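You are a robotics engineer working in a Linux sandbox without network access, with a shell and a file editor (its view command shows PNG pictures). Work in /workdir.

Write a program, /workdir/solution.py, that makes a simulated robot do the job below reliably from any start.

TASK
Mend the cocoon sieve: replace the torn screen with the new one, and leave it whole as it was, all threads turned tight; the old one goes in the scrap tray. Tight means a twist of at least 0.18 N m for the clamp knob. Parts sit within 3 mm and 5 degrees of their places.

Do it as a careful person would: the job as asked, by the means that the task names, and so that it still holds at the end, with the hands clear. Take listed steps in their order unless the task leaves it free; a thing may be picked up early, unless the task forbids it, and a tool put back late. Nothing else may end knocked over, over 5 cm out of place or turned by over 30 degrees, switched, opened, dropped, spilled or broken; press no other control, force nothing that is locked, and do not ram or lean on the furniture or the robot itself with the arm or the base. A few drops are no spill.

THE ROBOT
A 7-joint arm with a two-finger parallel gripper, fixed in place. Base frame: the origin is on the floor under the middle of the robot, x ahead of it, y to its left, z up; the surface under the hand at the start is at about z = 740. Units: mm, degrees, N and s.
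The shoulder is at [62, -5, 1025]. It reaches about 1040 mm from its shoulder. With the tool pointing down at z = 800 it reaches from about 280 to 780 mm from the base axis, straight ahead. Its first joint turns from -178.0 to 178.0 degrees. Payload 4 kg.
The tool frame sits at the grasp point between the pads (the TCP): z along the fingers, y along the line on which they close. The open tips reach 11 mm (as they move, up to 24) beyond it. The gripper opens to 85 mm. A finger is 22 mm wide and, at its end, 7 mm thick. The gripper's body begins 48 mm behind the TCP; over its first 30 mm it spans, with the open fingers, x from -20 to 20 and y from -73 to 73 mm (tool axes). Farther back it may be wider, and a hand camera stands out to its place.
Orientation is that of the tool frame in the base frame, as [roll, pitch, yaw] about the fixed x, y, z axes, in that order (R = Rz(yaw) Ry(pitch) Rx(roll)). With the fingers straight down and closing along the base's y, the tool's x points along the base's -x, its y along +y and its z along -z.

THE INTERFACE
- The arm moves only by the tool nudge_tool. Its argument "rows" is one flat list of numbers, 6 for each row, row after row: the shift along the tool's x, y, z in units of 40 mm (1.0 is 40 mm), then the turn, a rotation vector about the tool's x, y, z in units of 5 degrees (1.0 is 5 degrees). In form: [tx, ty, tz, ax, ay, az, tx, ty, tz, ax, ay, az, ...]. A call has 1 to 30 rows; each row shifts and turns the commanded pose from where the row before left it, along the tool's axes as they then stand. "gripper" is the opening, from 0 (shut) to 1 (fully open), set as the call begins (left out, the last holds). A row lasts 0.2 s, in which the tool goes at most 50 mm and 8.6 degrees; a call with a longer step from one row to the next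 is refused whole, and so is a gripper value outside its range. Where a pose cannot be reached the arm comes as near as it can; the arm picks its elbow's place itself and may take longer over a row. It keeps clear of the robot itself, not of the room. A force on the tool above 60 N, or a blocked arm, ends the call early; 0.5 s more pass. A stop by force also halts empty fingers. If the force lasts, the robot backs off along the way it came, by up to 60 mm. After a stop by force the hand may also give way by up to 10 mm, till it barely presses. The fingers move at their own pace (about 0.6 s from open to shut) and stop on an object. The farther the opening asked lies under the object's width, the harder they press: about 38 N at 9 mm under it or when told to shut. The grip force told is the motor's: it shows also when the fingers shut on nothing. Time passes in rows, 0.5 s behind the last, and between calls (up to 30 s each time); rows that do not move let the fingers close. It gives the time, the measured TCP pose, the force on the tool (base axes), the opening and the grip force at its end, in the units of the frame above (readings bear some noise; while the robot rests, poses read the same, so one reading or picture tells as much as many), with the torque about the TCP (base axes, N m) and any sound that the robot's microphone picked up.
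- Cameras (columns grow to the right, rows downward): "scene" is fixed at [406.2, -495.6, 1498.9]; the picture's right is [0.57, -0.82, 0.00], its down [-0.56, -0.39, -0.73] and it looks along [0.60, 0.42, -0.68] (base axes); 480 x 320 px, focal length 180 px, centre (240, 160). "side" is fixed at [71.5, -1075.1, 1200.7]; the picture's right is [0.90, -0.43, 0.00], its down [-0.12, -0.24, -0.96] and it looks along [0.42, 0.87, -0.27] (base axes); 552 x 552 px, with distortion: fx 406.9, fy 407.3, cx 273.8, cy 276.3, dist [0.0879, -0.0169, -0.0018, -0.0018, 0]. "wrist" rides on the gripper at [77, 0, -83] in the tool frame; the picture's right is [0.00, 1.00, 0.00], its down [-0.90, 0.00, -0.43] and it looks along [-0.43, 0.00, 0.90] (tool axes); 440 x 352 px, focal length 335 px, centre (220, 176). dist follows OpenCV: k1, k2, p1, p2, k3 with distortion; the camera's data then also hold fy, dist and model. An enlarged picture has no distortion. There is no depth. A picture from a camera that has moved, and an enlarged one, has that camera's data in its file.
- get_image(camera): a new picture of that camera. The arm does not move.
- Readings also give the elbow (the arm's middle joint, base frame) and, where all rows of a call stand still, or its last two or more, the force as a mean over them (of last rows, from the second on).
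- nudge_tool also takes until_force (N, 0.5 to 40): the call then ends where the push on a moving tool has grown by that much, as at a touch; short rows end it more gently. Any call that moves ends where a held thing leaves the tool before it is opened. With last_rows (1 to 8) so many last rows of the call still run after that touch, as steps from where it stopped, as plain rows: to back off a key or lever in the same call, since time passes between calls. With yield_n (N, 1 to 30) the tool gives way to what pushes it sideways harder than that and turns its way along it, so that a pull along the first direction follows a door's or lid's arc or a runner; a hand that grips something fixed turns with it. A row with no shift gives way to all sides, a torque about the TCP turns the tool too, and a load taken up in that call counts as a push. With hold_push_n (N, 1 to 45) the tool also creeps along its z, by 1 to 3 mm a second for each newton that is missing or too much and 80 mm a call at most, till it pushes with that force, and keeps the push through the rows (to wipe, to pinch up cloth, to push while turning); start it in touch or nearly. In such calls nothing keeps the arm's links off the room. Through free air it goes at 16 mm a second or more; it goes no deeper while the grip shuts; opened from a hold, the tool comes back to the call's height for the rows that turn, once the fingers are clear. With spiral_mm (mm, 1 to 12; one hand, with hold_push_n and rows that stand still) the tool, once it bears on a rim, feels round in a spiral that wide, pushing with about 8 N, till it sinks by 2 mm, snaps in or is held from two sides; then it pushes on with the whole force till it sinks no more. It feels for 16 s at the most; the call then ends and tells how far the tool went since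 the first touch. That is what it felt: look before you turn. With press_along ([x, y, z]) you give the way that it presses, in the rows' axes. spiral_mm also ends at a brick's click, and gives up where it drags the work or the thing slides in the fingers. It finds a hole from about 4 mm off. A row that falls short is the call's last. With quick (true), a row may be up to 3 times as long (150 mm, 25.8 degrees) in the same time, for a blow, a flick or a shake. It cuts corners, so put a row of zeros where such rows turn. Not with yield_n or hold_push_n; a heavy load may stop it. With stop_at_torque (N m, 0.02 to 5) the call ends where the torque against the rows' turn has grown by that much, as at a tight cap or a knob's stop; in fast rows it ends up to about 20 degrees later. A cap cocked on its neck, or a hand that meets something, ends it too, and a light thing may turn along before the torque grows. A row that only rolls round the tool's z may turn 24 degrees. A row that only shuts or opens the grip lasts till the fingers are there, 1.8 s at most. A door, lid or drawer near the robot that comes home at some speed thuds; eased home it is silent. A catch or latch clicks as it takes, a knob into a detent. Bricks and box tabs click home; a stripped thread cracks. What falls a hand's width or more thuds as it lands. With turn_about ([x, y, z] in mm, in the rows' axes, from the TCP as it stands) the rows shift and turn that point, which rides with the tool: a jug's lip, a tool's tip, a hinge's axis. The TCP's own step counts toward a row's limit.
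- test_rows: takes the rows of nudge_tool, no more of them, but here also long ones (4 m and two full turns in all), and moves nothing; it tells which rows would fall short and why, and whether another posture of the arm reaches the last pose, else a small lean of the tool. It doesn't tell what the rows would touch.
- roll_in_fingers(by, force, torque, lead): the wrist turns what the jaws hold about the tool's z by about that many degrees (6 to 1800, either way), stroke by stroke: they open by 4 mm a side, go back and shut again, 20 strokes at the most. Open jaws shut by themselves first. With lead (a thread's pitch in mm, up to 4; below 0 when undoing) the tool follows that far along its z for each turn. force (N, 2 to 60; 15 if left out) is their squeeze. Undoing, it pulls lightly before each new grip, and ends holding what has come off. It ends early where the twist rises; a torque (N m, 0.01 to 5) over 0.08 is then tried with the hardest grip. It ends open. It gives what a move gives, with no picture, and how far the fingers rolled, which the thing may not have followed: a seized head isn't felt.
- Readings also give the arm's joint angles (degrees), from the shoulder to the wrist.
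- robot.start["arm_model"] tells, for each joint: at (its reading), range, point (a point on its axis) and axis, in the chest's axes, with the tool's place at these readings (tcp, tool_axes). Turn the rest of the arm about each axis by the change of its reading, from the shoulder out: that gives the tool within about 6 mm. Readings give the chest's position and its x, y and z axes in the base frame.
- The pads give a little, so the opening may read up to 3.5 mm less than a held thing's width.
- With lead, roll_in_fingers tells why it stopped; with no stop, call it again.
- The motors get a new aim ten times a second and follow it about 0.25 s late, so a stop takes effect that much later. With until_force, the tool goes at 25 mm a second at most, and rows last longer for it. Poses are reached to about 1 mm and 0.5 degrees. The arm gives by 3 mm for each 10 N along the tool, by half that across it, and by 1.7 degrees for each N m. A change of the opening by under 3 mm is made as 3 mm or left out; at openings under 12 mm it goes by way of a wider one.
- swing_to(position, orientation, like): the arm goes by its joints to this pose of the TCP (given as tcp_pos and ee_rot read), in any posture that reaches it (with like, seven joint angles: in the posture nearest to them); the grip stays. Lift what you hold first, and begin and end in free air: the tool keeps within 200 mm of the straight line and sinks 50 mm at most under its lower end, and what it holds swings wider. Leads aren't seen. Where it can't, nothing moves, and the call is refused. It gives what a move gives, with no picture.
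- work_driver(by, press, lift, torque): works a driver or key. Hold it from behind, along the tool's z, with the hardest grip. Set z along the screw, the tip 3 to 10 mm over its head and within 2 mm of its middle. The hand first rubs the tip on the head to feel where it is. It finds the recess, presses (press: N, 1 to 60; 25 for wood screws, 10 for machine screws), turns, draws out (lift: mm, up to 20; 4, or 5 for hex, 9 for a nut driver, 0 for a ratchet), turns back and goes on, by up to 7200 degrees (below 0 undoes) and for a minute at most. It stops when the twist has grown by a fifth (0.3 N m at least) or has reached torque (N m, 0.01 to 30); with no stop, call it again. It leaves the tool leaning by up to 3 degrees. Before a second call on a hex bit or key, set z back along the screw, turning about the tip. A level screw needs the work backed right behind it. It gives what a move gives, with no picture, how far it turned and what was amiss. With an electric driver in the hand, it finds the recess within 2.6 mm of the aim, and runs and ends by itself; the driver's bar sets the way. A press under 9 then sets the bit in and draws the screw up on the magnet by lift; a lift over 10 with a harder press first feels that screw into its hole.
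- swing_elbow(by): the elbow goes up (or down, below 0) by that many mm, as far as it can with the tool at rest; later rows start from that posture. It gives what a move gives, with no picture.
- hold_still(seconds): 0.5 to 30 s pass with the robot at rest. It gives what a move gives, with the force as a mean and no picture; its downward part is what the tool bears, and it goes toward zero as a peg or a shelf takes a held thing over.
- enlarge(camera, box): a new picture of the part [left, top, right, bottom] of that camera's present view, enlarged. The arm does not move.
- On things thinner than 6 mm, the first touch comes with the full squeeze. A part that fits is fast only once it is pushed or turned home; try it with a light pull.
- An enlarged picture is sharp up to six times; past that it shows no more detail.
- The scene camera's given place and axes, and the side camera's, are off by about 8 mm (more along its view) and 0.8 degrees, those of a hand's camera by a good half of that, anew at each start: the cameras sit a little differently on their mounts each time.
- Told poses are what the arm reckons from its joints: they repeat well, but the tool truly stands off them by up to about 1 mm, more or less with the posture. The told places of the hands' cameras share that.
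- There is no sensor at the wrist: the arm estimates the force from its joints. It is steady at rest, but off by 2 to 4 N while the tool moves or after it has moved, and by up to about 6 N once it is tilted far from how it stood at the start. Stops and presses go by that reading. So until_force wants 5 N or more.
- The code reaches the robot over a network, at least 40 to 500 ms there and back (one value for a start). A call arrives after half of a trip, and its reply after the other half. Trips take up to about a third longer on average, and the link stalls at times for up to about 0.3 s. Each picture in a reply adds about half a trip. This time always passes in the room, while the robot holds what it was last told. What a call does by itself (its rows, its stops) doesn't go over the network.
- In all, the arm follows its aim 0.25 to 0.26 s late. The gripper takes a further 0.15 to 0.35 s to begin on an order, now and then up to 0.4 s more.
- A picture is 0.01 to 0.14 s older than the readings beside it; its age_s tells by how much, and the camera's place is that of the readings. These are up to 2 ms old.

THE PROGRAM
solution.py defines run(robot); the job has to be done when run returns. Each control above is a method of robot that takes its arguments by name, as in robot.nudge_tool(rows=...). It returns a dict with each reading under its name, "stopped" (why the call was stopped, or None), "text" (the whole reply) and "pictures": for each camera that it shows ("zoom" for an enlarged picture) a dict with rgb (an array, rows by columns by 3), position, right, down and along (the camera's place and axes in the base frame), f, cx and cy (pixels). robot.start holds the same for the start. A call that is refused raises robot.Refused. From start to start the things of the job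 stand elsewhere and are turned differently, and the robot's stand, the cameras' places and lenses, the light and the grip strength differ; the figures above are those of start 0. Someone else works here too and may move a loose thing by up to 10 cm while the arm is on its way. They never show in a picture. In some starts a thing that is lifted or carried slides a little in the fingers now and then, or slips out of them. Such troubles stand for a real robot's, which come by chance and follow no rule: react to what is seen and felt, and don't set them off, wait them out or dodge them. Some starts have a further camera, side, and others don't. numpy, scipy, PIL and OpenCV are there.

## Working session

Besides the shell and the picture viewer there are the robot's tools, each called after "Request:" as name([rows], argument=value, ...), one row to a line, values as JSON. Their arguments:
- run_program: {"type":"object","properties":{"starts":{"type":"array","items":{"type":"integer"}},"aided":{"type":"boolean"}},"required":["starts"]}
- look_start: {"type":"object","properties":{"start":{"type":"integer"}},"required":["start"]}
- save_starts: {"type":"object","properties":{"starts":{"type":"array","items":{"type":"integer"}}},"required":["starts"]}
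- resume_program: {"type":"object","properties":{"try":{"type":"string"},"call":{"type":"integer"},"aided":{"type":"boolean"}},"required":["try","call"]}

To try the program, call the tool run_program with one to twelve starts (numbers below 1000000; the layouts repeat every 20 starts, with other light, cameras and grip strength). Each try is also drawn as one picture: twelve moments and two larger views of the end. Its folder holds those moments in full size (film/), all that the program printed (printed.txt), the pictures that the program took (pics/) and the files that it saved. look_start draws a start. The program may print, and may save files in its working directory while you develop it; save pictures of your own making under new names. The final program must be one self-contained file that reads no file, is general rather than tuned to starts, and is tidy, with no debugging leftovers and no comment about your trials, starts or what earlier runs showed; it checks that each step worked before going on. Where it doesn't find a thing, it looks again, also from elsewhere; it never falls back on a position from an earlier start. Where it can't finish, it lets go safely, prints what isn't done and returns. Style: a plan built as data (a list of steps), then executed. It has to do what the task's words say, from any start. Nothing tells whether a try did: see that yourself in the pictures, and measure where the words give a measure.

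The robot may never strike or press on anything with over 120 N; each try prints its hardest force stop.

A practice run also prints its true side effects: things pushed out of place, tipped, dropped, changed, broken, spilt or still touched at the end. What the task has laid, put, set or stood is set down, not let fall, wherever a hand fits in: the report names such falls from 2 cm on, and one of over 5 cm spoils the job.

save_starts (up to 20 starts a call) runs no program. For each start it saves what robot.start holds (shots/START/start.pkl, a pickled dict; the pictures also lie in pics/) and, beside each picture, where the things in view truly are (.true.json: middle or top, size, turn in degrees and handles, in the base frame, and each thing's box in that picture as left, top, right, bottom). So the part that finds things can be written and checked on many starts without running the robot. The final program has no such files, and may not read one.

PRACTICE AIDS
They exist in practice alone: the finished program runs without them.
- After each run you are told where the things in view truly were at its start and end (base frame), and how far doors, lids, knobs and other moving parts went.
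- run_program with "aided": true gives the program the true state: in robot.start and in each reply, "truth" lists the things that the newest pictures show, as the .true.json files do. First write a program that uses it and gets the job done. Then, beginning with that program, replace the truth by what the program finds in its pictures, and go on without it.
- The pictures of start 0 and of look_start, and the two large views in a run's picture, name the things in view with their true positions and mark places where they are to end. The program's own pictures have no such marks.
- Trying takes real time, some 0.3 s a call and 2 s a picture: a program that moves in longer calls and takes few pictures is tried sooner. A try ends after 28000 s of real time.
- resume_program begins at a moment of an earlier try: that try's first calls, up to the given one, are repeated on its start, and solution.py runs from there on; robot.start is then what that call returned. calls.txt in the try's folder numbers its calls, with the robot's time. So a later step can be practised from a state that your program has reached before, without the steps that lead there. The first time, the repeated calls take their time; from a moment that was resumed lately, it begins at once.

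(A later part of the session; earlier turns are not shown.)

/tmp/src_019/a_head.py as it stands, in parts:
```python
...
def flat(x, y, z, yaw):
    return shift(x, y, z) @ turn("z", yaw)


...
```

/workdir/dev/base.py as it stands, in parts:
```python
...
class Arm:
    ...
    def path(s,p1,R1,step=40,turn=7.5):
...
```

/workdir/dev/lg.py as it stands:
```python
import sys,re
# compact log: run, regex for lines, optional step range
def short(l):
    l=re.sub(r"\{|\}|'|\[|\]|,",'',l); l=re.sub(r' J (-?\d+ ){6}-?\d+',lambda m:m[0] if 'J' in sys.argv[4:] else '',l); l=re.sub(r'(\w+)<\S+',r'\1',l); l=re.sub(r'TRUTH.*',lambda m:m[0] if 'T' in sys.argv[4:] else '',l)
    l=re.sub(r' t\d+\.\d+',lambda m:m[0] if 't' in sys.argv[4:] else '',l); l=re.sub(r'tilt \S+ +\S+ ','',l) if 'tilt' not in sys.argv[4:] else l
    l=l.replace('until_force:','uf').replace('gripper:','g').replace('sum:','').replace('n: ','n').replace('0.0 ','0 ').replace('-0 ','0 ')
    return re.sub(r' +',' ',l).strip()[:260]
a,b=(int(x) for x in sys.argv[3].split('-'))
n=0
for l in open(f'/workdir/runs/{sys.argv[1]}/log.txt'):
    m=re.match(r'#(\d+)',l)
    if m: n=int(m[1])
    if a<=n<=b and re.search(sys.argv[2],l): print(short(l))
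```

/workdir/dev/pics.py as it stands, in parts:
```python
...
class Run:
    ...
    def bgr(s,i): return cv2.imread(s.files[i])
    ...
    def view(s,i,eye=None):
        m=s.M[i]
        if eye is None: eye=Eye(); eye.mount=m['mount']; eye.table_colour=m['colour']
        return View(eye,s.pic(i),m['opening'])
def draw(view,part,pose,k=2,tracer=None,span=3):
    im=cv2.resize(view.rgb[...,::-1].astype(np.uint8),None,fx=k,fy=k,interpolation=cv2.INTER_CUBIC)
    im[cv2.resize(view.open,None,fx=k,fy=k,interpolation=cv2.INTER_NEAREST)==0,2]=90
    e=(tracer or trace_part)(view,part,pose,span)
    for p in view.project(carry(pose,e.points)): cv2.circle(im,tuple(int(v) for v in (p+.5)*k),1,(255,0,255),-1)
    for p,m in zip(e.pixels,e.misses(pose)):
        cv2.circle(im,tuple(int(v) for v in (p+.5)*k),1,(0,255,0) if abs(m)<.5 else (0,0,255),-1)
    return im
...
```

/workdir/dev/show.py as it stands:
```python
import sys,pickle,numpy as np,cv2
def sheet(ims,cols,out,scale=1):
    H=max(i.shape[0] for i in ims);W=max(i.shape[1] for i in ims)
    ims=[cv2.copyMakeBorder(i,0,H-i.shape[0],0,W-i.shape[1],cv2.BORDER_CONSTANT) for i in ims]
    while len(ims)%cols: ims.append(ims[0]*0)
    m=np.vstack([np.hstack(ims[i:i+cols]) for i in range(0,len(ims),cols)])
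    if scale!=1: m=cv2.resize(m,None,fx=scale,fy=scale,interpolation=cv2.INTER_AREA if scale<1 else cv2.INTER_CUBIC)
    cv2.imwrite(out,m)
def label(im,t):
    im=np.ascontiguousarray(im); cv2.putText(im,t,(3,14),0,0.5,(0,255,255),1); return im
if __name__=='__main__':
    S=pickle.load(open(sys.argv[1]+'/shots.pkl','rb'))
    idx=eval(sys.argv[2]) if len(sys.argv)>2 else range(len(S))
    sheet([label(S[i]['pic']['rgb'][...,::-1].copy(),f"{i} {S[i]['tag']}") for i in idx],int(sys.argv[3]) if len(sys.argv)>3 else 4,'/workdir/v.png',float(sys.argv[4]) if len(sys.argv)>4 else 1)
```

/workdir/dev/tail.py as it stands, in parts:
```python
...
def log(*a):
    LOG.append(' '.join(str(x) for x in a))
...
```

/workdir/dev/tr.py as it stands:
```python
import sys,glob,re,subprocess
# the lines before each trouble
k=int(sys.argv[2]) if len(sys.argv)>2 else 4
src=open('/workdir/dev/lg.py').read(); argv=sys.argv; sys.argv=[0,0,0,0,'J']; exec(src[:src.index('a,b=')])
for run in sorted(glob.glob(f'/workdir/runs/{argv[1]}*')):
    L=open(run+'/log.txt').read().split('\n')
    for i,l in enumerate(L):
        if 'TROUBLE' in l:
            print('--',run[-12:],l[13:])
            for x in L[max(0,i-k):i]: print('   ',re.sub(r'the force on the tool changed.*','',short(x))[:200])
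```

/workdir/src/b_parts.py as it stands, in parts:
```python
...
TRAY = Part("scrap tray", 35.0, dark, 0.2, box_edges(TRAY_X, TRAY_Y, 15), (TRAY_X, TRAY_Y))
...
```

View /workdir/v.png

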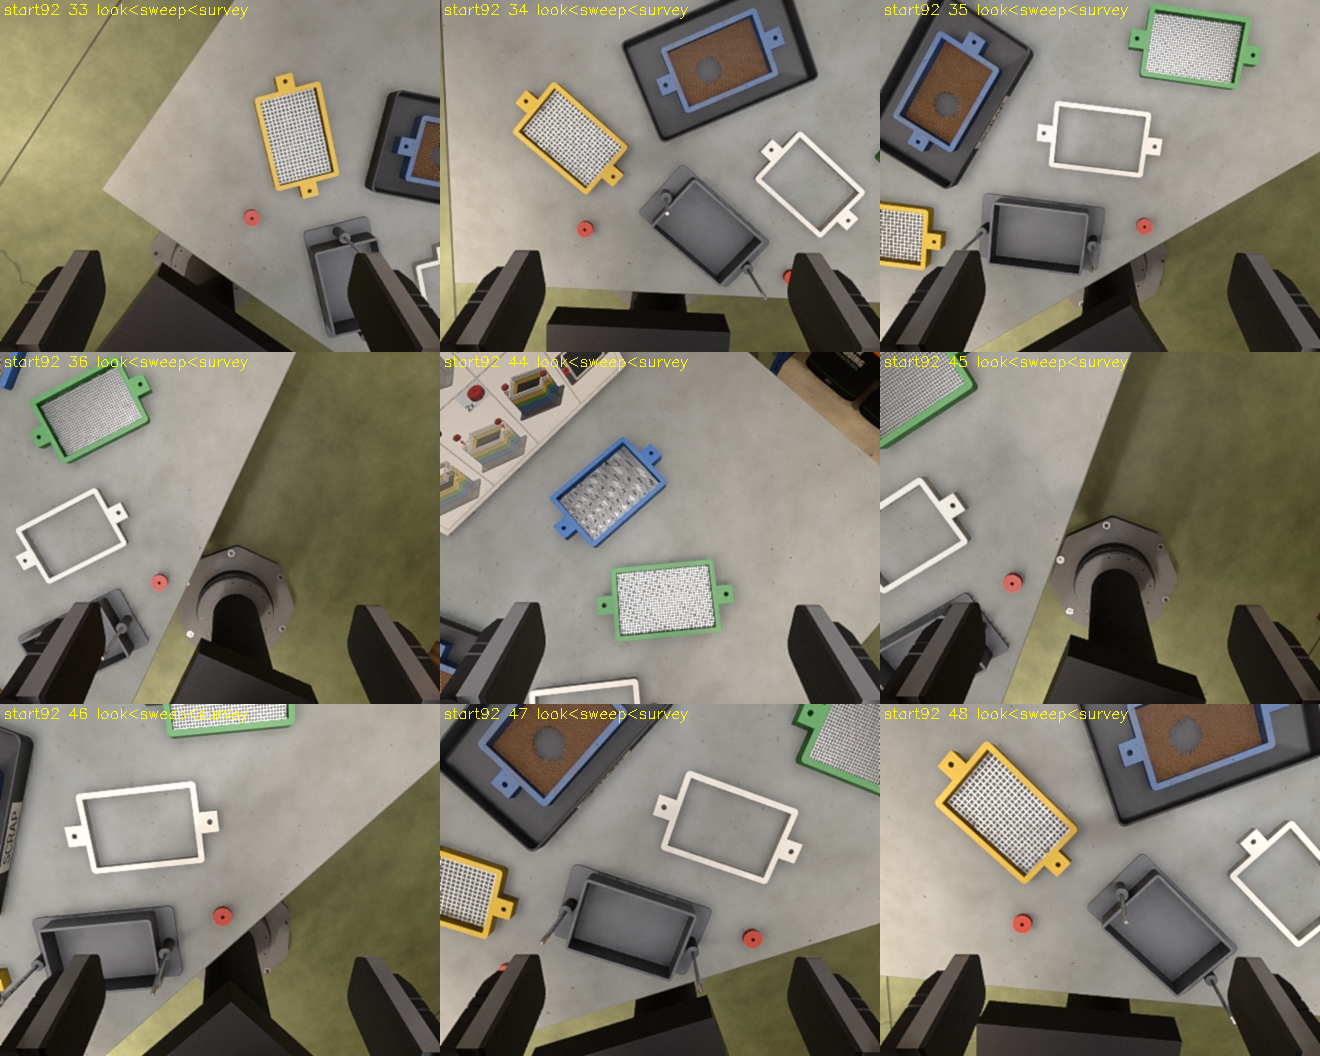

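```bash
cd /workdir && python3 dev/lg.py 036_start93 '.' 166-215 J T tilt | cut -c1-250
```

```text
#166 pic36 look TRUTH new screen 340 55.0 795.0 -139.0 0
spot new screen 340.81 54.88 805.8 yaw 41.12 tilt 0. 0. s 0.38
fit new screen 340.15 54.99 805.96 yaw 41.42 tilt -0. 0. q 0.97
==== step 12 after call 166 put_on green screen
#167 travel g 24 n18 -125.0 345.7 43.7 -0.3 0.2 -0.3 385.9 -297.7 843.1 -179.9 0.2 41.2 F -2.2 -1.6 0.7 M 0.24 -0.21 0.1 w 24.4 J -38 32 7 104 -5 44 88
#168 pic37 look
spot green screen 474.87 -286.63 761.76 yaw 41.41 tilt 0. 0. s 0.39
fit green screen 474.56 -287.29 761.82 yaw 41.40 tilt -0. 0. q 0.99
#169 reach_for n5 91.5 0 50.3 0 0.1 -0.2 455.2 -237.0 793.1 -179.9 0.3 41.2 F -1.6 -1.7 -1.0 M 0.16 -0.15 0.04 w 24.4 J -27 39 6 102 -6 38 77
#170 reach_for uf 6.0 n7 -0.7 -0.5 20.4 -0.1 0.3 -0.2 454.7 -237.0 772.3 -179.9 -0.3 41.7 F -2.1 -1.6 -0.6 M 0.21 -0.21 0.07 w 24.4 J -28 42 5 103 -6 35 79
#171 clasp g 0 n1 0 0 0 0 0 0 454.3 -236.8 772.2 179.8 -0.4 41.6 F -0.6 -1.4 0.2 M 0.25 -0.07 0.14 w 8.0 J -28 42 5 104 -6 35 78
#172 lift uf 8 n6 0.2 0.1 -30 0 0 0 454.8 -237.2 803.0 179.9 -0.4 41.6 F 0.3 -0.7 -1.7 M 0.05 0.18 -0.06 w 8.0 J -28 38 5 103 -6 39 78
#173 travel n12 131.7 -220.4 -141.5 0.1 -0.4 0.2 405.2 15.3 944.1 179.7 0.1 41.6 F -0.5 -0.6 -0.2 M 0.13 0.07 -0.03 w 8.0 J 1 12 -2 113 1 54 38
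#174 pic38 look TRUTH green screen 425.0 -35.0 923.0 -139.0 1
fit green screen 424.8 -34.62 933.19 yaw 41.50 tilt -0.26 0.04 q 0.98
fit green screen 424.8 -34.62 933.2 yaw 41.50 tilt -0.26 0.04 q 0.98
check_hold slid -0.14 0.05 -0.01 -0. -0.02 -0.06
#175 pic39 look TRUTH green screen 425.0 -35.0 923.0 -139.0 0
spot new screen 340.5 55.34 805.8 yaw 41.42 tilt 0. 0. s 0.55
fit new screen 340.44 54.94 805.96 yaw 41.55 tilt 0. 0. q 0.97
#176 travel n5 -3.8 -123.2 14.9 0.3 0 -0.1 320.9 104.7 928.8 -179.7 0.1 41.9 F -1.6 -1.2 -0.9 M 0.23 -0.03 0.03 w 8.0 J 13 6 -9 124 1 50 19
err 0.72 -0.39 0.16 0.17 0.26 0.29
#177 pic40 look TRUTH green screen 342.0 55.0 907.0 -138.0 1
fit green screen 341.45 55.19 917.25 yaw 41.79 tilt 0.23 -0. q 1.00
fit green screen 341.45 55.19 917.24 yaw 41.79 tilt 0.23 0. q 1.00
check_hold slid -0.17 -0.07 -0.29 -0. -0.05 -0.05
#178 slip_on uf 15 n30 -1.3 -1.6 19.3 -0.2 0 0.2 319.5 104.9 909.1 -179.9 0 41.3 F 0.4 -2.8 -1.5 M 0.33 0.02 -0.07 w 8.0 J 14 8 -9 127 2 45 18
#179 slip_on uf 15 n9 0.6 1.2 5.4 0 0 0 320.1 104.9 904.3 -179.8 0.1 41.4 F 0 -1.7 -1.2 M 0.22 0 0.2 w 8.0 J 14 9 -9 127 2 44 18
err -0.03 -0.31 0.38 0.12 0.17 -0.2
#180 slip_on n3 0 3.5 0 0 0 0 321.4 103.3 903.8 -179.6 0.1 41.2 F -4.9 2.6 -0.3 M 0.11 -0.02 -0.01 w 8.0 J 13 9 -8 127 2 44 18
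#181 slip_on n6 0 -7.0 0 0 0 0 319.6 105.6 904.0 179.8 0.1 41.2 F 1.7 -7.6 -0.2 M 0.38 -0.03 -0.17 w 8.0 J 14 9 -9 127 2 44 16
#182 slip_on n5 3.5 3.5 0 0 0 0 320.7 106.3 903.7 -179.9 0.3 41.2 F -4.5 -3.7 0.9 M 0.12 -0.14 -0.08 w 8.0 J 14 9 -9 127 2 44 17
#183 slip_on n6 -7.0 0 0 0 0 0 319.0 103.9 904.1 -179.8 -0.2 41.6 F 3.3 1.9 -2.5 M 0.11 0.12 0.06 w 8.0 J 14 9 -9 128 2 44 18
#184 slip_on n1 3.2 0.8 0 0 0 0 320.3 104.1 903.7 -179.8 0.1 41.5 F -0.7 -0.8 -0.9 M 0.18 0.11 0.03 w 8.0 J 14 9 -9 127 2 44 18
centre -0.28 0.81 play 2.9 res -0.33 0.13
#185 slip_on uf 6.0 n8 0.3 -0.1 11.8 -0.2 0 -0.1 320.5 104.5 893.6 179.5 0.6 41.4 F -0.1 -0.7 2.4 M -0.09 0.21 0.1 w 8.0 J 15 11 -9 128 3 42 16
err 0.04 0.09 1.68 -0.74 0.08 -0.2
#186 slip_on uf 12 n15 0.3 -0.2 56.2 0.5 0.5 -0.2 320.4 104.7 882.3 179.3 -0.3 41.4 F -0.7 -1.3 0.9 M 0.13 -0.25 -0.05 w 8.0 J 15 12 -8 130 4 38 15 STOP stopped in row 6: the force on the tool changed by as much as was asked; the commanded pose now l
err -0.06 0.29 44.88 -0.29 -0.73 -0.2
#187 slip_on uf 30 n6 -0.1 0.4 -21.6 0.7 -0.4 -0.2 319.6 103.4 899.4 -178.6 0.7 41.7 F -0.7 -2.1 -13.8 M 0.37 0.58 -0.1 w 8.4 J 13 10 -9 127 1 44 20
err -0.86 -1.01 -4.52 0.61 1.41 0.09
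#188 slip_on n3 0 3.5 0 0 0 0 323.4 101.9 900 -178.6 0.7 41.6 F -1.3 1.8 -10.7 M 0.22 0.48 -0.3 w 8.8 J 12 10 -9 127 1 44 20
#189 slip_on n6 0 -7.0 0 0 0 0 318.6 105.9 899.9 -178.9 0.8 42.1 F -0.6 -2.7 -11.8 M 0.17 0.29 0.15 w 8.8 J 13 10 -9 127 1 44 19
#190 slip_on n5 3.5 3.5 0 0 0 0 322.5 105.7 899.7 -178.9 0.8 41.7 F -3.1 -2.0 -10.1 M 0.24 0.13 -0.06 w 8.8 J 13 10 -9 127 1 44 19
#191 slip_on n6 -7.0 0 0 0 0 0 319.5 103.5 901.8 -178.9 0 42.2 F -0.4 3.7 -9.0 M 0.39 0.11 0.09 w 8.8 J 12 9 -9 128 1 44 20
#192 slip_on n1 4.0 0.7 0 0 0 0 322.0 104.8 900.8 -178.8 0.5 41.9 F -1.8 3.5 -9.7 M 0.06 0.15 0.07 w 8.8 J 13 10 -9 127 1 44 20
centre 0.53 0.74 play 6.2 res 0.88 -0.01
#193 slip_on uf 6.0 n6 -0.8 0.1 8.9 -1.2 0.5 0.3 321.0 105.2 896.0 179.7 -0.4 41.6 F -4.5 3.9 -0.5 M 0.19 -0.02 0.12 w 8.0 J 14 10 -9 128 2 41 17
err -0.35 0.99 4.08 0.07 -0.54 -0.
#194 slip_on uf 12 n15 -0.6 0.8 58.6 0.3 -0.5 0 319.9 106.2 885.6 179.3 -0.4 41.7 F -2.4 0.2 -0.1 M -0.16 0 -0.07 w 8.0 J 15 11 -9 130 4 39 15 STOP stopped in row 6: the force on the tool changed by as much as was asked; the commanded pose now lies o
err -1.45 1.99 48.18 -0.22 -0.8 0.1
#195 slip_on uf 30 n5 -0.2 2.6 -18.3 0.7 -0.5 0.1 321.6 104.0 899.0 -179.4 0.2 41.7 F -1.3 -0.9 -13.9 M 0.37 0.25 -0.02 w 8.8 J 13 10 -9 127 2 43 19
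err 0.25 -0.21 -4.92 0.35 0.51 0.1
#196 slip_on n3 0 3.5 0 0 0 0 324.3 102.7 899.7 -179.4 0.2 41.7 F -1.5 0.9 -11.4 M 0.61 -0.04 -0.11 w 9.2 J 13 10 -9 127 2 43 19
#197 slip_on n6 0 -7.0 0 0 0 0 319.5 106.7 899.6 -179.7 0.3 42.0 F -1.2 -1.6 -12.3 M 0.43 -0.08 0.19 w 9.2 J 14 10 -9 128 2 43 18
#198 slip_on n5 3.5 3.5 0 0 0 0 323.9 106.5 899.3 -179.5 0.7 41.5 F -2.2 -2.2 -12.8 M 0.26 0.19 0.03 w 9.2 J 14 11 -9 127 2 44 18
#199 slip_on n6 -7.0 0 0 0 0 0 320.7 103.8 901.0 -179.7 -0.2 42.1 F 2.2 2.7 -10.6 M 0.65 0.24 0.17 w 9.2 J 13 9 -9 128 2 43 19
#200 slip_on n1 4.8 0 0 0 0 0 322.3 104.9 900.1 -179.6 0.3 41.8 F 0.4 -0.2 -9.8 M 0.36 0.21 0.2 w 9.2 J 13 10 -9 127 2 43 18
centre 1.34 -0. play 6.2 res -0.17 0.12
#201 slip_on uf 6.0 n6 0.2 -0.1 8.2 -0.4 0.2 0.2 321.2 107.1 896.3 -179.5 0.1 41.8 F -2.1 1.7 -5.2 M 0.47 0.37 0.28 w 8.8 J 14 10 -9 128 2 42 18 STOP stopped in row 6: the force on the tool changed by as much as was asked; the commanded pose now lies
err -1.15 2. 4.38 0.34 0.37 0.2
#202 slip_on uf 30 n2 -0.5 2.2 -7.6 -0.5 0 0.2 323.0 103.6 901.6 -179.6 -0.1 41.3 F -1.0 0.7 -11.9 M 0.45 0.34 0.04 w 9.2 J 13 10 -9 127 2 43 18
err 0.65 -1.5 -2.32 0.4 0.15 -0.3
#203 slip_on n3 0 3.5 0 0 0 0 325.9 102.3 903.0 -179.7 0 41.2 F -1.0 1.6 -9.8 M 0.59 0.41 -0.18 w 9.2 J 13 10 -9 127 2 44 19
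#204 slip_on n6 0 -7.0 0 0 0 0 320.9 105.9 902.4 179.6 0 41.4 F -0.7 0.5 -10.8 M 0.32 0.21 0.12 w 9.2 J 14 9 -9 128 3 43 16
#205 slip_on n5 3.5 3.5 0 0 0 0 325.7 105.1 902.0 179.8 0.4 41.2 F -2.1 -2.2 -11.6 M 0.25 0.32 -0.02 w 9.2 J 14 10 -9 127 3 44 17
#206 slip_on n6 -7.0 0 0 0 0 0 322.8 103.5 903.7 179.7 -0.5 41.6 F 0.9 4.8 -8.0 M 0.18 0.38 0.07 w 9.2 J 13 9 -9 128 2 43 18
#207 slip_on n1 4.4 1.4 0 0 0 0 325.0 103.6 903.3 179.9 -0.1 41.3 F -0.2 2.0 -8.5 M 0.33 0.58 0.04 w 9.2 J 13 10 -9 127 2 44 18
centre 0.89 1.44 play 6.0 res 0.1 1.44
#208 slip_on uf 6.0 n8 -0.1 -1.4 11.4 0.1 -0.2 -0.3 324.2 105.3 898.1 179.9 -0.4 41.3 F -3.9 0.8 -4.2 M 0.61 -0.05 -0.27 w 8.4 J 14 10 -9 128 2 42 17 STOP stopped in row 8: the force on the tool changed by as much as was asked; the commanded pose now
err 0.22 0.69 6.18 0.22 -0.41 -0.3
#209 slip_on uf 30 n2 -0.6 0.4 -5.8 0.1 -0.5 -0.3 324.1 103.4 901.7 -179.8 0.4 41.8 F 1.3 2.0 -10 M 0.39 0.43 -0.02 w 8.4 J 13 10 -9 127 2 44 18
err 0.12 -1.21 -2.22 -0.08 0.39 0.2
#210 slip_on n3 0 3.5 0 0 0 0 325.7 101.5 902.7 -179.9 0.2 41.9 F -3.4 2.0 -7.0 M 0.52 -0.04 -0.05 w 8.4 J 13 10 -9 127 2 44 19
#211 slip_on n6 0 -7.0 0 0 0 0 322.3 105.4 901.7 179.9 0.4 42.1 F 1.4 1.1 -9.2 M 0.5 0.19 0.11 w 8.4 J 14 10 -9 127 2 44 17
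#212 slip_on n5 3.5 3.5 0 0 0 0 324.4 104.9 902.2 -180 0.7 42.0 F -6.0 -0.6 -5.2 M 0.3 0.29 0.17 w 8.4 J 14 10 -9 126 3 44 17
#213 slip_on n6 -7.0 0 0 0 0 0 323.9 102.2 903.3 179.7 0 42.4 F 3.1 1.4 -6.4 M 0.44 0.01 0.25 w 8.4 J 13 9 -9 127 3 44 18
#214 slip_on n1 2.9 0.9 0 0 0 0 325.1 102.8 903.1 179.9 0.5 42.3 F 1.2 3.2 -5.6 M 0.12 0.25 0.31 w 8.4 J 13 10 -9 127 3 44 18
centre -0.57 0.88 play 5.2 res 0.21 1.22
#215 slip_on uf 6.0 n8 -0.1 -1.2 11.2 0.1 0.4 0.7 324.6 102.9 901.1 179.4 -0.1 42.1 F 0.8 2.0 -2.5 M 0.24 0.19 0.37 w 8.0 J 14 10 -9 127 3 43 17 STOP stopped in row 5: the force on the tool changed by as much as was asked; the commanded pose now lies
err 0.47 -0.67 9.18 -0.35 -0.51 0.5
```

```bash
cd /workdir && python3 dev/lg.py 036_start88 'TRUTH' 278-300 T | cut -c1-250; python3 dev/pics.py 3 1.0 036_start88:55,56,57,66,73,74
```

```text
#284 pic55 look TRUTH clamp knob 495.0 -50 967.0 -58.0 0
#286 pic56 look TRUTH clamp knob 586.0 -70 907.0 -83.0 0
#295 pic57 look TRUTH clamp knob 583.0 72.0 747.0 -83.0 0
```

View /workdir/v.png

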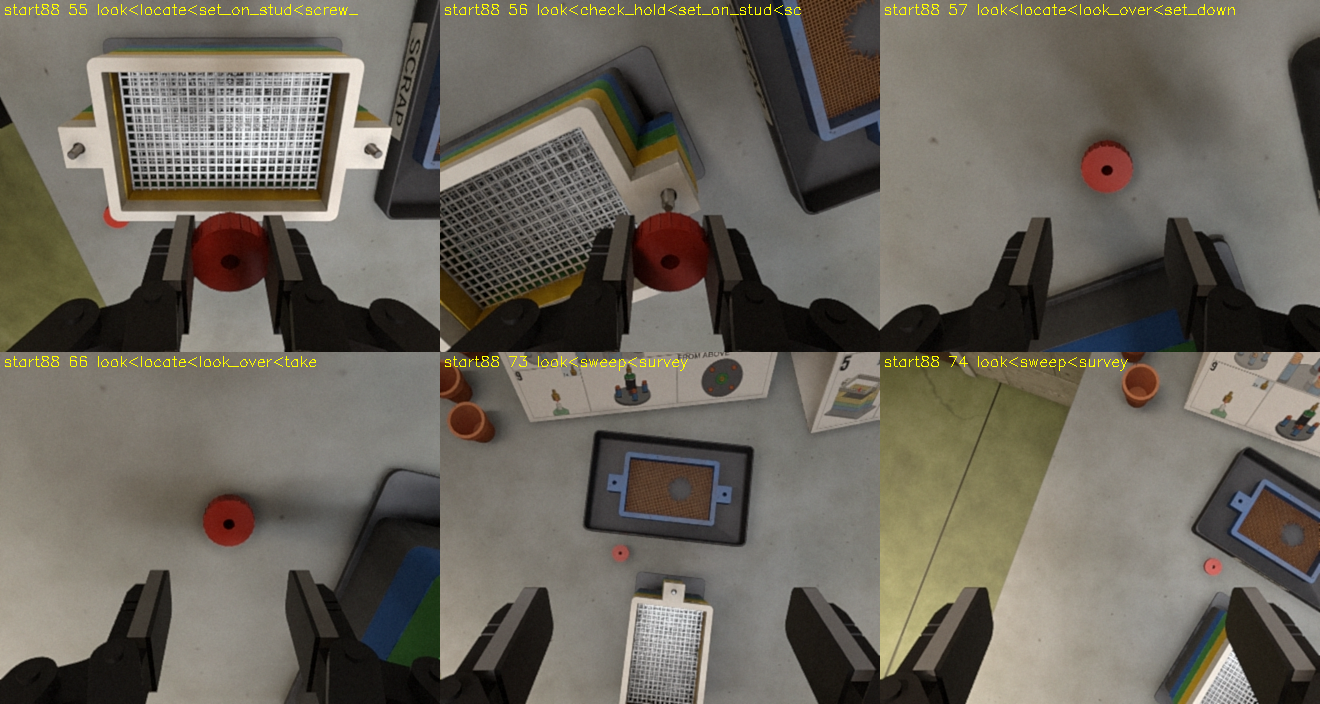

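```bash
cd /workdir && cat > dev/sh.py <<'E'
import glob,re,sys,numpy as np
rows=[]
for run in sorted(glob.glob('runs/*')):
    if int(run[5:8])<int(sys.argv[1]): continue
    try: L=open(run+'/log.txt').read().split('\n')
    except: continue
    for i,l in enumerate(L):
        if 'slip_on' in l and "'until_force': 6.0" in l and 'err' in L[i+1] and 'centre' in L[i-1]:
            e=[float(x) for x in re.findall(r'-?\d+\.\d*',L[i+1])]
            F=eval(re.search(r' F (\[.*?\])',l)[1]); F0=eval(re.search(r' F (\[.*?\])',L[i-2])[1])
            stop='STOP' in l
            nxt=[float(x) for x in re.findall(r'-?\d+\.\d*',L[i+3])] if not stop and 'err' in L[i+3] else [0,0,np.nan]
            first=any("'until_force': 15" in x for x in L[i-9:i])
            rows.append((run[5:],l.split()[0],first,stop,e[2],np.hypot(e[3],e[4]),F[2]-F0[2],nxt[2],L[i-1].strip()))
rows=[r for r in rows if r[2]]
print(len(rows),'first passes; stopped',sum(r[3] for r in rows),'stuck later',sum(r[7]>6 for r in rows))
ok=[r for r in rows if not r[3] and r[7]<=6]
print('ok z err pct',np.percentile([r[4] for r in ok],[0,5,25,50,75,90,95,99,100]).round(2))
print('ok tilt pct',np.percentile([r[5] for r in ok],[0,5,25,50,75,90,95,99,100]).round(2))
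for r in rows:
    if r[3] or r[7]>6 or r[4]>0.9: print(r[0],r[1],'stop' if r[3] else '    ','z %.2f tilt %.2f dF %.1f then %.1f'%r[4:8],r[8])
E
python3 dev/sh.py 20
```

```text
86 first passes; stopped 15 stuck later 7
ok z err pct [-0.88 -0.73 -0.2   0.01  0.29  0.66  0.9   1.77  2.66]
ok tilt pct [0.   0.03 0.12 0.18 0.31 0.39 0.5  1.   1.02]
025_start68 #223 stop z 4.59 tilt 0.27 dF 1.4 then nan centre [-0.25 -0.1 ] play 2.9 res [0.3  0.54]
025_start68 #254      z 2.66 tilt 0.81 dF 4.6 then 1.1 centre [ 0.49 -0.08] play 3.0 res [0.09 0.43]
025_start71 #205 stop z 4.33 tilt 0.39 dF 1.5 then nan centre [0.44 1.58] play 2.7 res [-0.9  0.9]
025_start71 #236 stop z 3.87 tilt 0.58 dF 2.2 then nan centre [0.35 0.71] play 3.1 res [-0.73  0.75]
025_start76 #254      z 0.84 tilt 0.39 dF 3.9 then 6.2 centre [-1.01  0.63] play 2.5 res [-0.53  0.16]
025_start80 #164 stop z 6.01 tilt 0.13 dF 2.3 then nan centre [-0.19  0.14] play 3.4 res [0.17 0.61]
025_start80 #243 stop z 4.88 tilt 0.44 dF -0.3 then nan centre [ 0.32 -0.  ] play 2.8 res [0.5  0.11]
026_start81 #173 stop z 3.72 tilt 0.50 dF 0.8 then nan centre [1.31 0.35] play 3.0 res [ 0.33 -0.19]
026_start83 #178 stop z 3.21 tilt 0.56 dF 0.8 then nan centre [0.54 0.69] play 3.2 res [-0.15  0.9 ]
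026_start85 #175 stop z 3.56 tilt 0.42 dF -0.6 then nan centre [0.19 0.71] play 2.6 res [-0.56  0.79]
026_start85 #254 stop z 3.91 tilt 0.38 dF -0.2 then nan centre [-0.64  0.32] play 2.7 res [-0.48  0.76]
026_start86 #223 stop z 4.65 tilt 0.25 dF 2.4 then nan centre [-0.05 -0.25] play 2.8 res [-0.75 -0.69]
026_start86 #254      z 1.24 tilt 1.02 dF 4.5 then 5.1 centre [ 0.5  -0.42] play 3.1 res [ 0.22 -0.49]
026_start89 #225 stop z 3.07 tilt 0.20 dF 1.4 then nan centre [ 0.03 -0.35] play 2.6 res [-0.44 -0.38]
026_start90 #173      z 2.87 tilt 0.74 dF 4.8 then 67.4 centre [0.61 0.5 ] play 3.0 res [ 0.35 -0.07]
036_start82 #267      z 1.80 tilt 0.77 dF 4.0 then 9.3 centre [-0.23 -0.39] play 2.3 res [0.17 0.64]
036_start87 #247      z 1.06 tilt 0.99 dF 4.9 then 5.1 centre [-1.08  0.45] play 3.0 res [-1.34 -0.32]
036_start88 #226 stop z 4.74 tilt 0.42 dF 0.9 then nan centre [-0.28  0.15] play 2.8 res [ 0.78 -0.55]
036_start89 #177      z -0.24 tilt 0.29 dF 1.9 then 9.1 centre [-0.14 -0.4 ] play 2.4 res [0.03 0.42]
036_start91 #208 stop z 3.97 tilt 0.21 dF -0.2 then nan centre [-0.08 -0.79] play 3.0 res [-0.31 -0.46]
036_start91 #286      z 4.18 tilt 0.49 dF 5.1 then 72.6 centre [-0.53 -0.75] play 3.5 res [-0.16 -0.51]
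036_start93 #185      z 1.68 tilt 0.74 dF 3.3 then 44.9 centre [-0.28  0.81] play 2.9 res [-0.33  0.13]
036_start93 #261 stop z 3.30 tilt 0.43 dF 2.6 then nan centre [-0.57  1.23] play 3.3 res [-0.62  0.73]
036_start93 #336      z 1.94 tilt 0.88 dF 5.1 then 44.7 centre [-0.46  0.74] play 3.1 res [-0.45  0.58]
036_start93 #414 stop z 4.02 tilt 0.21 dF -0.3 then nan centre [-0.22  0.29] play 3.5 res [-0.49 -0.23]
```

```bash
cd /workdir && python3 dev/tr.py 036_start82 9 | cut -c1-220; python3 dev/tr.py 036_start89 4 | cut -c1-220; grep -h TROUBLE runs/036_start9[134]/log.txt runs/036_start87/log.txt
```

```text
-- /036_start82 the scrap tray is not where it should be
    #138 travel g 24 n10 -90.6 0 -40.8 -0.2 0.2 -0.4 379.6 -287.9 843.4 179.9 0.2 -89.2 F 0 1.6 0.9 M -0.16 0.06 0.02 w 23.9 J -33 31 12 106 -10 43 -38
    #139 pic29 look
    spot green screen 330.35 -361.65 762.2 yaw -89.20 s 0.43
    fit green screen 329.8 -360.31 762.29 yaw -89.72 q 0.97
    ==== step 10 after call 139 scrap torn screen
    #140 travel g 85 n16 -47.4 -429.2 -217.1 21.2 25.7 -93.3 615.4 70.7 1060.4 179.9 -25.8 7.3 F -0.5 2.3 1.3 M -0.1 -0.01 -0.21 w 85.1 J -2 18 -13 89 6 48 -5
    #141 pic30 look
    spot scrap tray 651.47 69.47 775.2 yaw 72.00 s 0.92
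    fit scrap tray 652.77 69.1 774.46 yaw 72.46 q 0.50
-- /036_start82 the second clamp knob does not go onto its stud
    fit second clamp knob 450.94 -301.68 907.93 yaw 22.76 q 0.89
    check_hold slid -1.84 0.11 0.11 -0. 0. 0.
    #314 set_on_stud uf 6.0 n13 2.5 -0.2 18.7 0.2 -0.2 0.1 455.4 -300.1 903.0 179.8 -0.2 22.8 F -1.0 2.3 4.6 M -0.16 0.05 0.02 w 26.9 J -41 33 -5 89 3 58 57
    #315 set_on_stud n3 0 2.5 0 0 0 0 456.8 -301.6 903.0 179.9 -0.2 22.8 F -1.7 3.9 3.8 M -0.29 -0.12 -0.03 w 26.9 J -41 33 -5 88 3 58 58
    #316 set_on_stud n5 0 -5.0 0 0 0 0 455.1 -298.7 902.9 179.7 -0.2 22.7 F -0.3 0.7 3.0 M -0.27 -0.04 -0.08 w 26.9 J -41 33 -5 89 3 58 57
    #317 set_on_stud n3 2.5 2.5 0 0 0 0 457.4 -298.8 902.8 179.9 0 22.6 F -1.8 1.4 4.3 M -0.26 0.01 -0.06 w 26.9 J -40 33 -5 89 3 58 57
    #318 set_on_stud n5 -5.0 0 0 0 0 0 452.9 -300.3 900.6 179.9 -0.1 22.7 F -1.0 2.5 1.5 M -0.23 -0.12 -0.07 w 26.9 J -41 33 -5 89 3 58 57
    #319 set_on_stud n1 2.5 0.3 0 0 0 0 454.9 -300.2 902.3 179.8 -0.1 22.7 F -2.7 1.8 3.6 M -0.17 -0.05 -0.09 w 26.9 J -41 33 -5 89 3 58 57
    centre -0.02 0.26 play 4.7 res -0.48 -0.36
-- /036_start89 the clamp frame does not lift
    #234 reach_for n5 89.6 -1.1 50.2 0 0 0.2 375.2 267.8 786.7 -179.9 0.1 35.5 F 0.5 -1.7 -0.2 M 0.2 0.21 -0.16 w 24.1 J 49 37 13 112 -15 33 9
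    #235 reach_for uf 6.0 n7 -0.2 0.4 19.1 -0.1 0.1 -0.3 375.5 267.6 767.9 179.7 -0.2 36.0 F 0.2 -1.1 0.5 M 0.08 0.03 -0.11 w 24.1 J 49 39 12 113 -15 29 10
    #236 clasp g 0 n1 0 0 0 0 0 0 376.0 266.9 768.1 179.8 -0.1 35.8 F -0.2 -1.1 0.7 M 0.13 0.03 -0.13 w 8.1 J 49 39 12 113 -15 29 10
    #237 lift uf 8 n6 0.1 0.1 -30 0 0 0 375.8 267.4 789.3 179.8 -0.2 35.8 F -0.3 -1.4 -1.3 M 0.03 0.06 -0.18 w 0 J 50 36 15 113 -16 33 10 STOP stopped in row 5: the held thing left the tool; the commanded
-- /036_start89 the fingers missed the second clamp knob
    fit second clamp knob 329.96 -120.7 755.16 yaw -180.00 q 1.00
    #313 reach_for n2 1.0 -0.5 49.3 -0.1 0.3 0 330.8 -119.6 788.2 179.7 -0.1 -90 F 0.3 -1.2 1.0 M 0.21 0 -0.25 w 43.9 J -10 29 18 134 -24 20 -41
    #314 reach_for uf 6.0 n7 1.1 0.8 20.8 0.3 -0.1 0 330.5 -120.9 767.0 -179.9 0 -90 F 0.6 -0.8 1.0 M -0.04 0.13 -0.27 w 43.9 J -15 32 13 135 -27 15 -38
    #315 clasp g 0 n1 0 0 0 0 0 0 330.6 -121.0 767.0 -179.9 0 -90 F 0.5 -0.8 1.1 M -0.04 0.12 -0.27 w 0 J -15 32 13 135 -27 15 -38
!!!! TROUBLE the new screen sticks on the studs
!!!! TROUBLE the green screen sticks on the studs
!!!! TROUBLE the green screen sticks on the studs
!!!! TROUBLE the green screen sticks on the studs
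!!!! TROUBLE the green screen sticks on the studs
!!!! TROUBLE gave up at step 12
```

```bash
cd /workdir && python3 dev/lg.py 036_start82 '.' 308-345 T | cut -c1-200 | grep -v "sweep\|travel\|spot"; cat > dev/t12.py <<'E'
import sys; sys.argv=['x']; sys.path.insert(0,'dev')
from pics import *
R=Run('036_start82'); v=R.view(30)
a=draw(v,TRAY,flat(652.77,69.1,774.46,72.46),span=1.5)
i=[k for k,m in enumerate(R.M) if 'check_hold<set_on' in m['tag']]; print(i)
ims=[a]+[cv2.resize(R.bgr(k),None,fx=2,fy=2) for k in i[1:2]]
cv2.imwrite('v.png',np.hstack(ims))
E
python3 dev/t12.py; grep -h "fit scrap tray" runs/0[23]*/log.txt | awk '{print $NF}' | sort -n | head -20 | tr '\n' ' '
```

```text
#308 clasp g 0 n1 0 0 0 0 0 0 557.0 -420 768.1 -180 0 -30.1 F -1.7 1.8 2.5 M -0.23 -0.13 -0.03 w 27.1
#309 lift uf 8 n6 0 0 -30 0 0 0 557.6 -420.4 798.0 -180 0 -30.1 F -0.5 1.6 0.4 M -0.1 0.05 -0.07 w 27.1
#311 pic70 look TRUTH clamp knob 541.0 -274.0 960 -61.0 1
fit clamp frame 542.62 -275.17 866.24 yaw 15.83 q 0.87
#313 pic71 look TRUTH clamp knob 454.0 -301.0 903.0 -143.0 0
fit second clamp knob 450.92 -301.7 907.9 yaw 22.76 q 0.89
fit second clamp knob 450.94 -301.68 907.93 yaw 22.76 q 0.89
check_hold slid -1.84 0.11 0.11 -0. 0. 0.
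#314 set_on_stud uf 6.0 n13 2.5 -0.2 18.7 0.2 -0.2 0.1 455.4 -300.1 903.0 179.8 -0.2 22.8 F -1.0 2.3 4.6 M -0.16 0.05 0.02 w 26.9
#315 set_on_stud n3 0 2.5 0 0 0 0 456.8 -301.6 903.0 179.9 -0.2 22.8 F -1.7 3.9 3.8 M -0.29 -0.12 -0.03 w 26.9
#316 set_on_stud n5 0 -5.0 0 0 0 0 455.1 -298.7 902.9 179.7 -0.2 22.7 F -0.3 0.7 3.0 M -0.27 -0.04 -0.08 w 26.9
#317 set_on_stud n3 2.5 2.5 0 0 0 0 457.4 -298.8 902.8 179.9 0 22.6 F -1.8 1.4 4.3 M -0.26 0.01 -0.06 w 26.9
#318 set_on_stud n5 -5.0 0 0 0 0 0 452.9 -300.3 900.6 179.9 -0.1 22.7 F -1.0 2.5 1.5 M -0.23 -0.12 -0.07 w 26.9
#319 set_on_stud n1 2.5 0.3 0 0 0 0 454.9 -300.2 902.3 179.8 -0.1 22.7 F -2.7 1.8 3.6 M -0.17 -0.05 -0.09 w 26.9
centre -0.02 0.26 play 4.7 res -0.48 -0.36
!!!! TROUBLE the second clamp knob does not go onto its stud
#320 free_hand g 0 n1 0 0 0 0 0 0 454.9 -300.1 902.2 179.8 0 22.7 F -3.2 1.4 4.0 M -0.19 -0.03 -0.09 w 26.9
#321 free_hand uf 20 n9 0 0.2 -43.0 0 0 0 455.6 -300.1 944.8 179.8 -0.2 22.7 F -1.3 3.0 0.5 M -0.35 -0.06 -0.08 w 26.9
#323 set_down uf 6.0 n9 0.6 0.4 42.1 0 0.4 0.1 427.7 -443.1 770 180 -0.1 22.3 F -1.1 1.1 2.3 M -0.06 -0.01 0.05 w 26.9
#324 set_down uf 5 n5 -0.1 0.3 4.2 0 -0.1 -0.4 427.7 -443.2 765.2 -179.9 -0.1 22.8 F -1.5 1.3 1.9 M -0.08 -0.08 0.04 w 26.9
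#325 let_go g 44 n1 0 0 0 0 0 0 427.8 -443.2 765.2 -179.9 -0.1 22.8 F -1.4 1.3 2.0 M -0.08 -0.08 0.04 w 43.9
#326 let_go n2 0.1 -0.1 -30 0 0 0 427.5 -443.2 795.8 -179.9 -0.1 22.8 F -0.5 2.0 0.8 M -0.23 0.01 -0.06 w 43.9
#328 pic72 look TRUTH clamp knob 428.0 -443.0 747.0 -143.0 0
fit second clamp knob 426.71 -443.61 755.18 yaw 22.70 tilt 0. -0. q 1.00
#329 survey n6 0.2 -0.2 -232.2 0 0 0 426.4 -445.1 1068.0 -179.9 -0.1 22.8 F -1.1 3.3 1.1 M -0.35 -0.07 -0.04 w 43.9
#330 survey swing_to position333.30379678477505 -332.0890837368253 1220.2 orientation180 -17 -50.518964493269195 like: -50.518964493269195 5 0 72 0 86 0 333.5 -332.3 1219.6 180 -17.0 -50.6 F -1.2 2.2 
#332 pic73 look
#334 pic74 look
#336 pic75 look
#338 pic76 look
#340 pic77 look
#342 pic78 look
#344 pic79 look
[66, 71, 83]
0.50 0.77 0.88 0.89 0.97 0.98 0.99 0.99 0.99 0.99 0.99 0.99 0.99 0.99 1.00 1.00 1.00 1.00 1.00 1.00 
```

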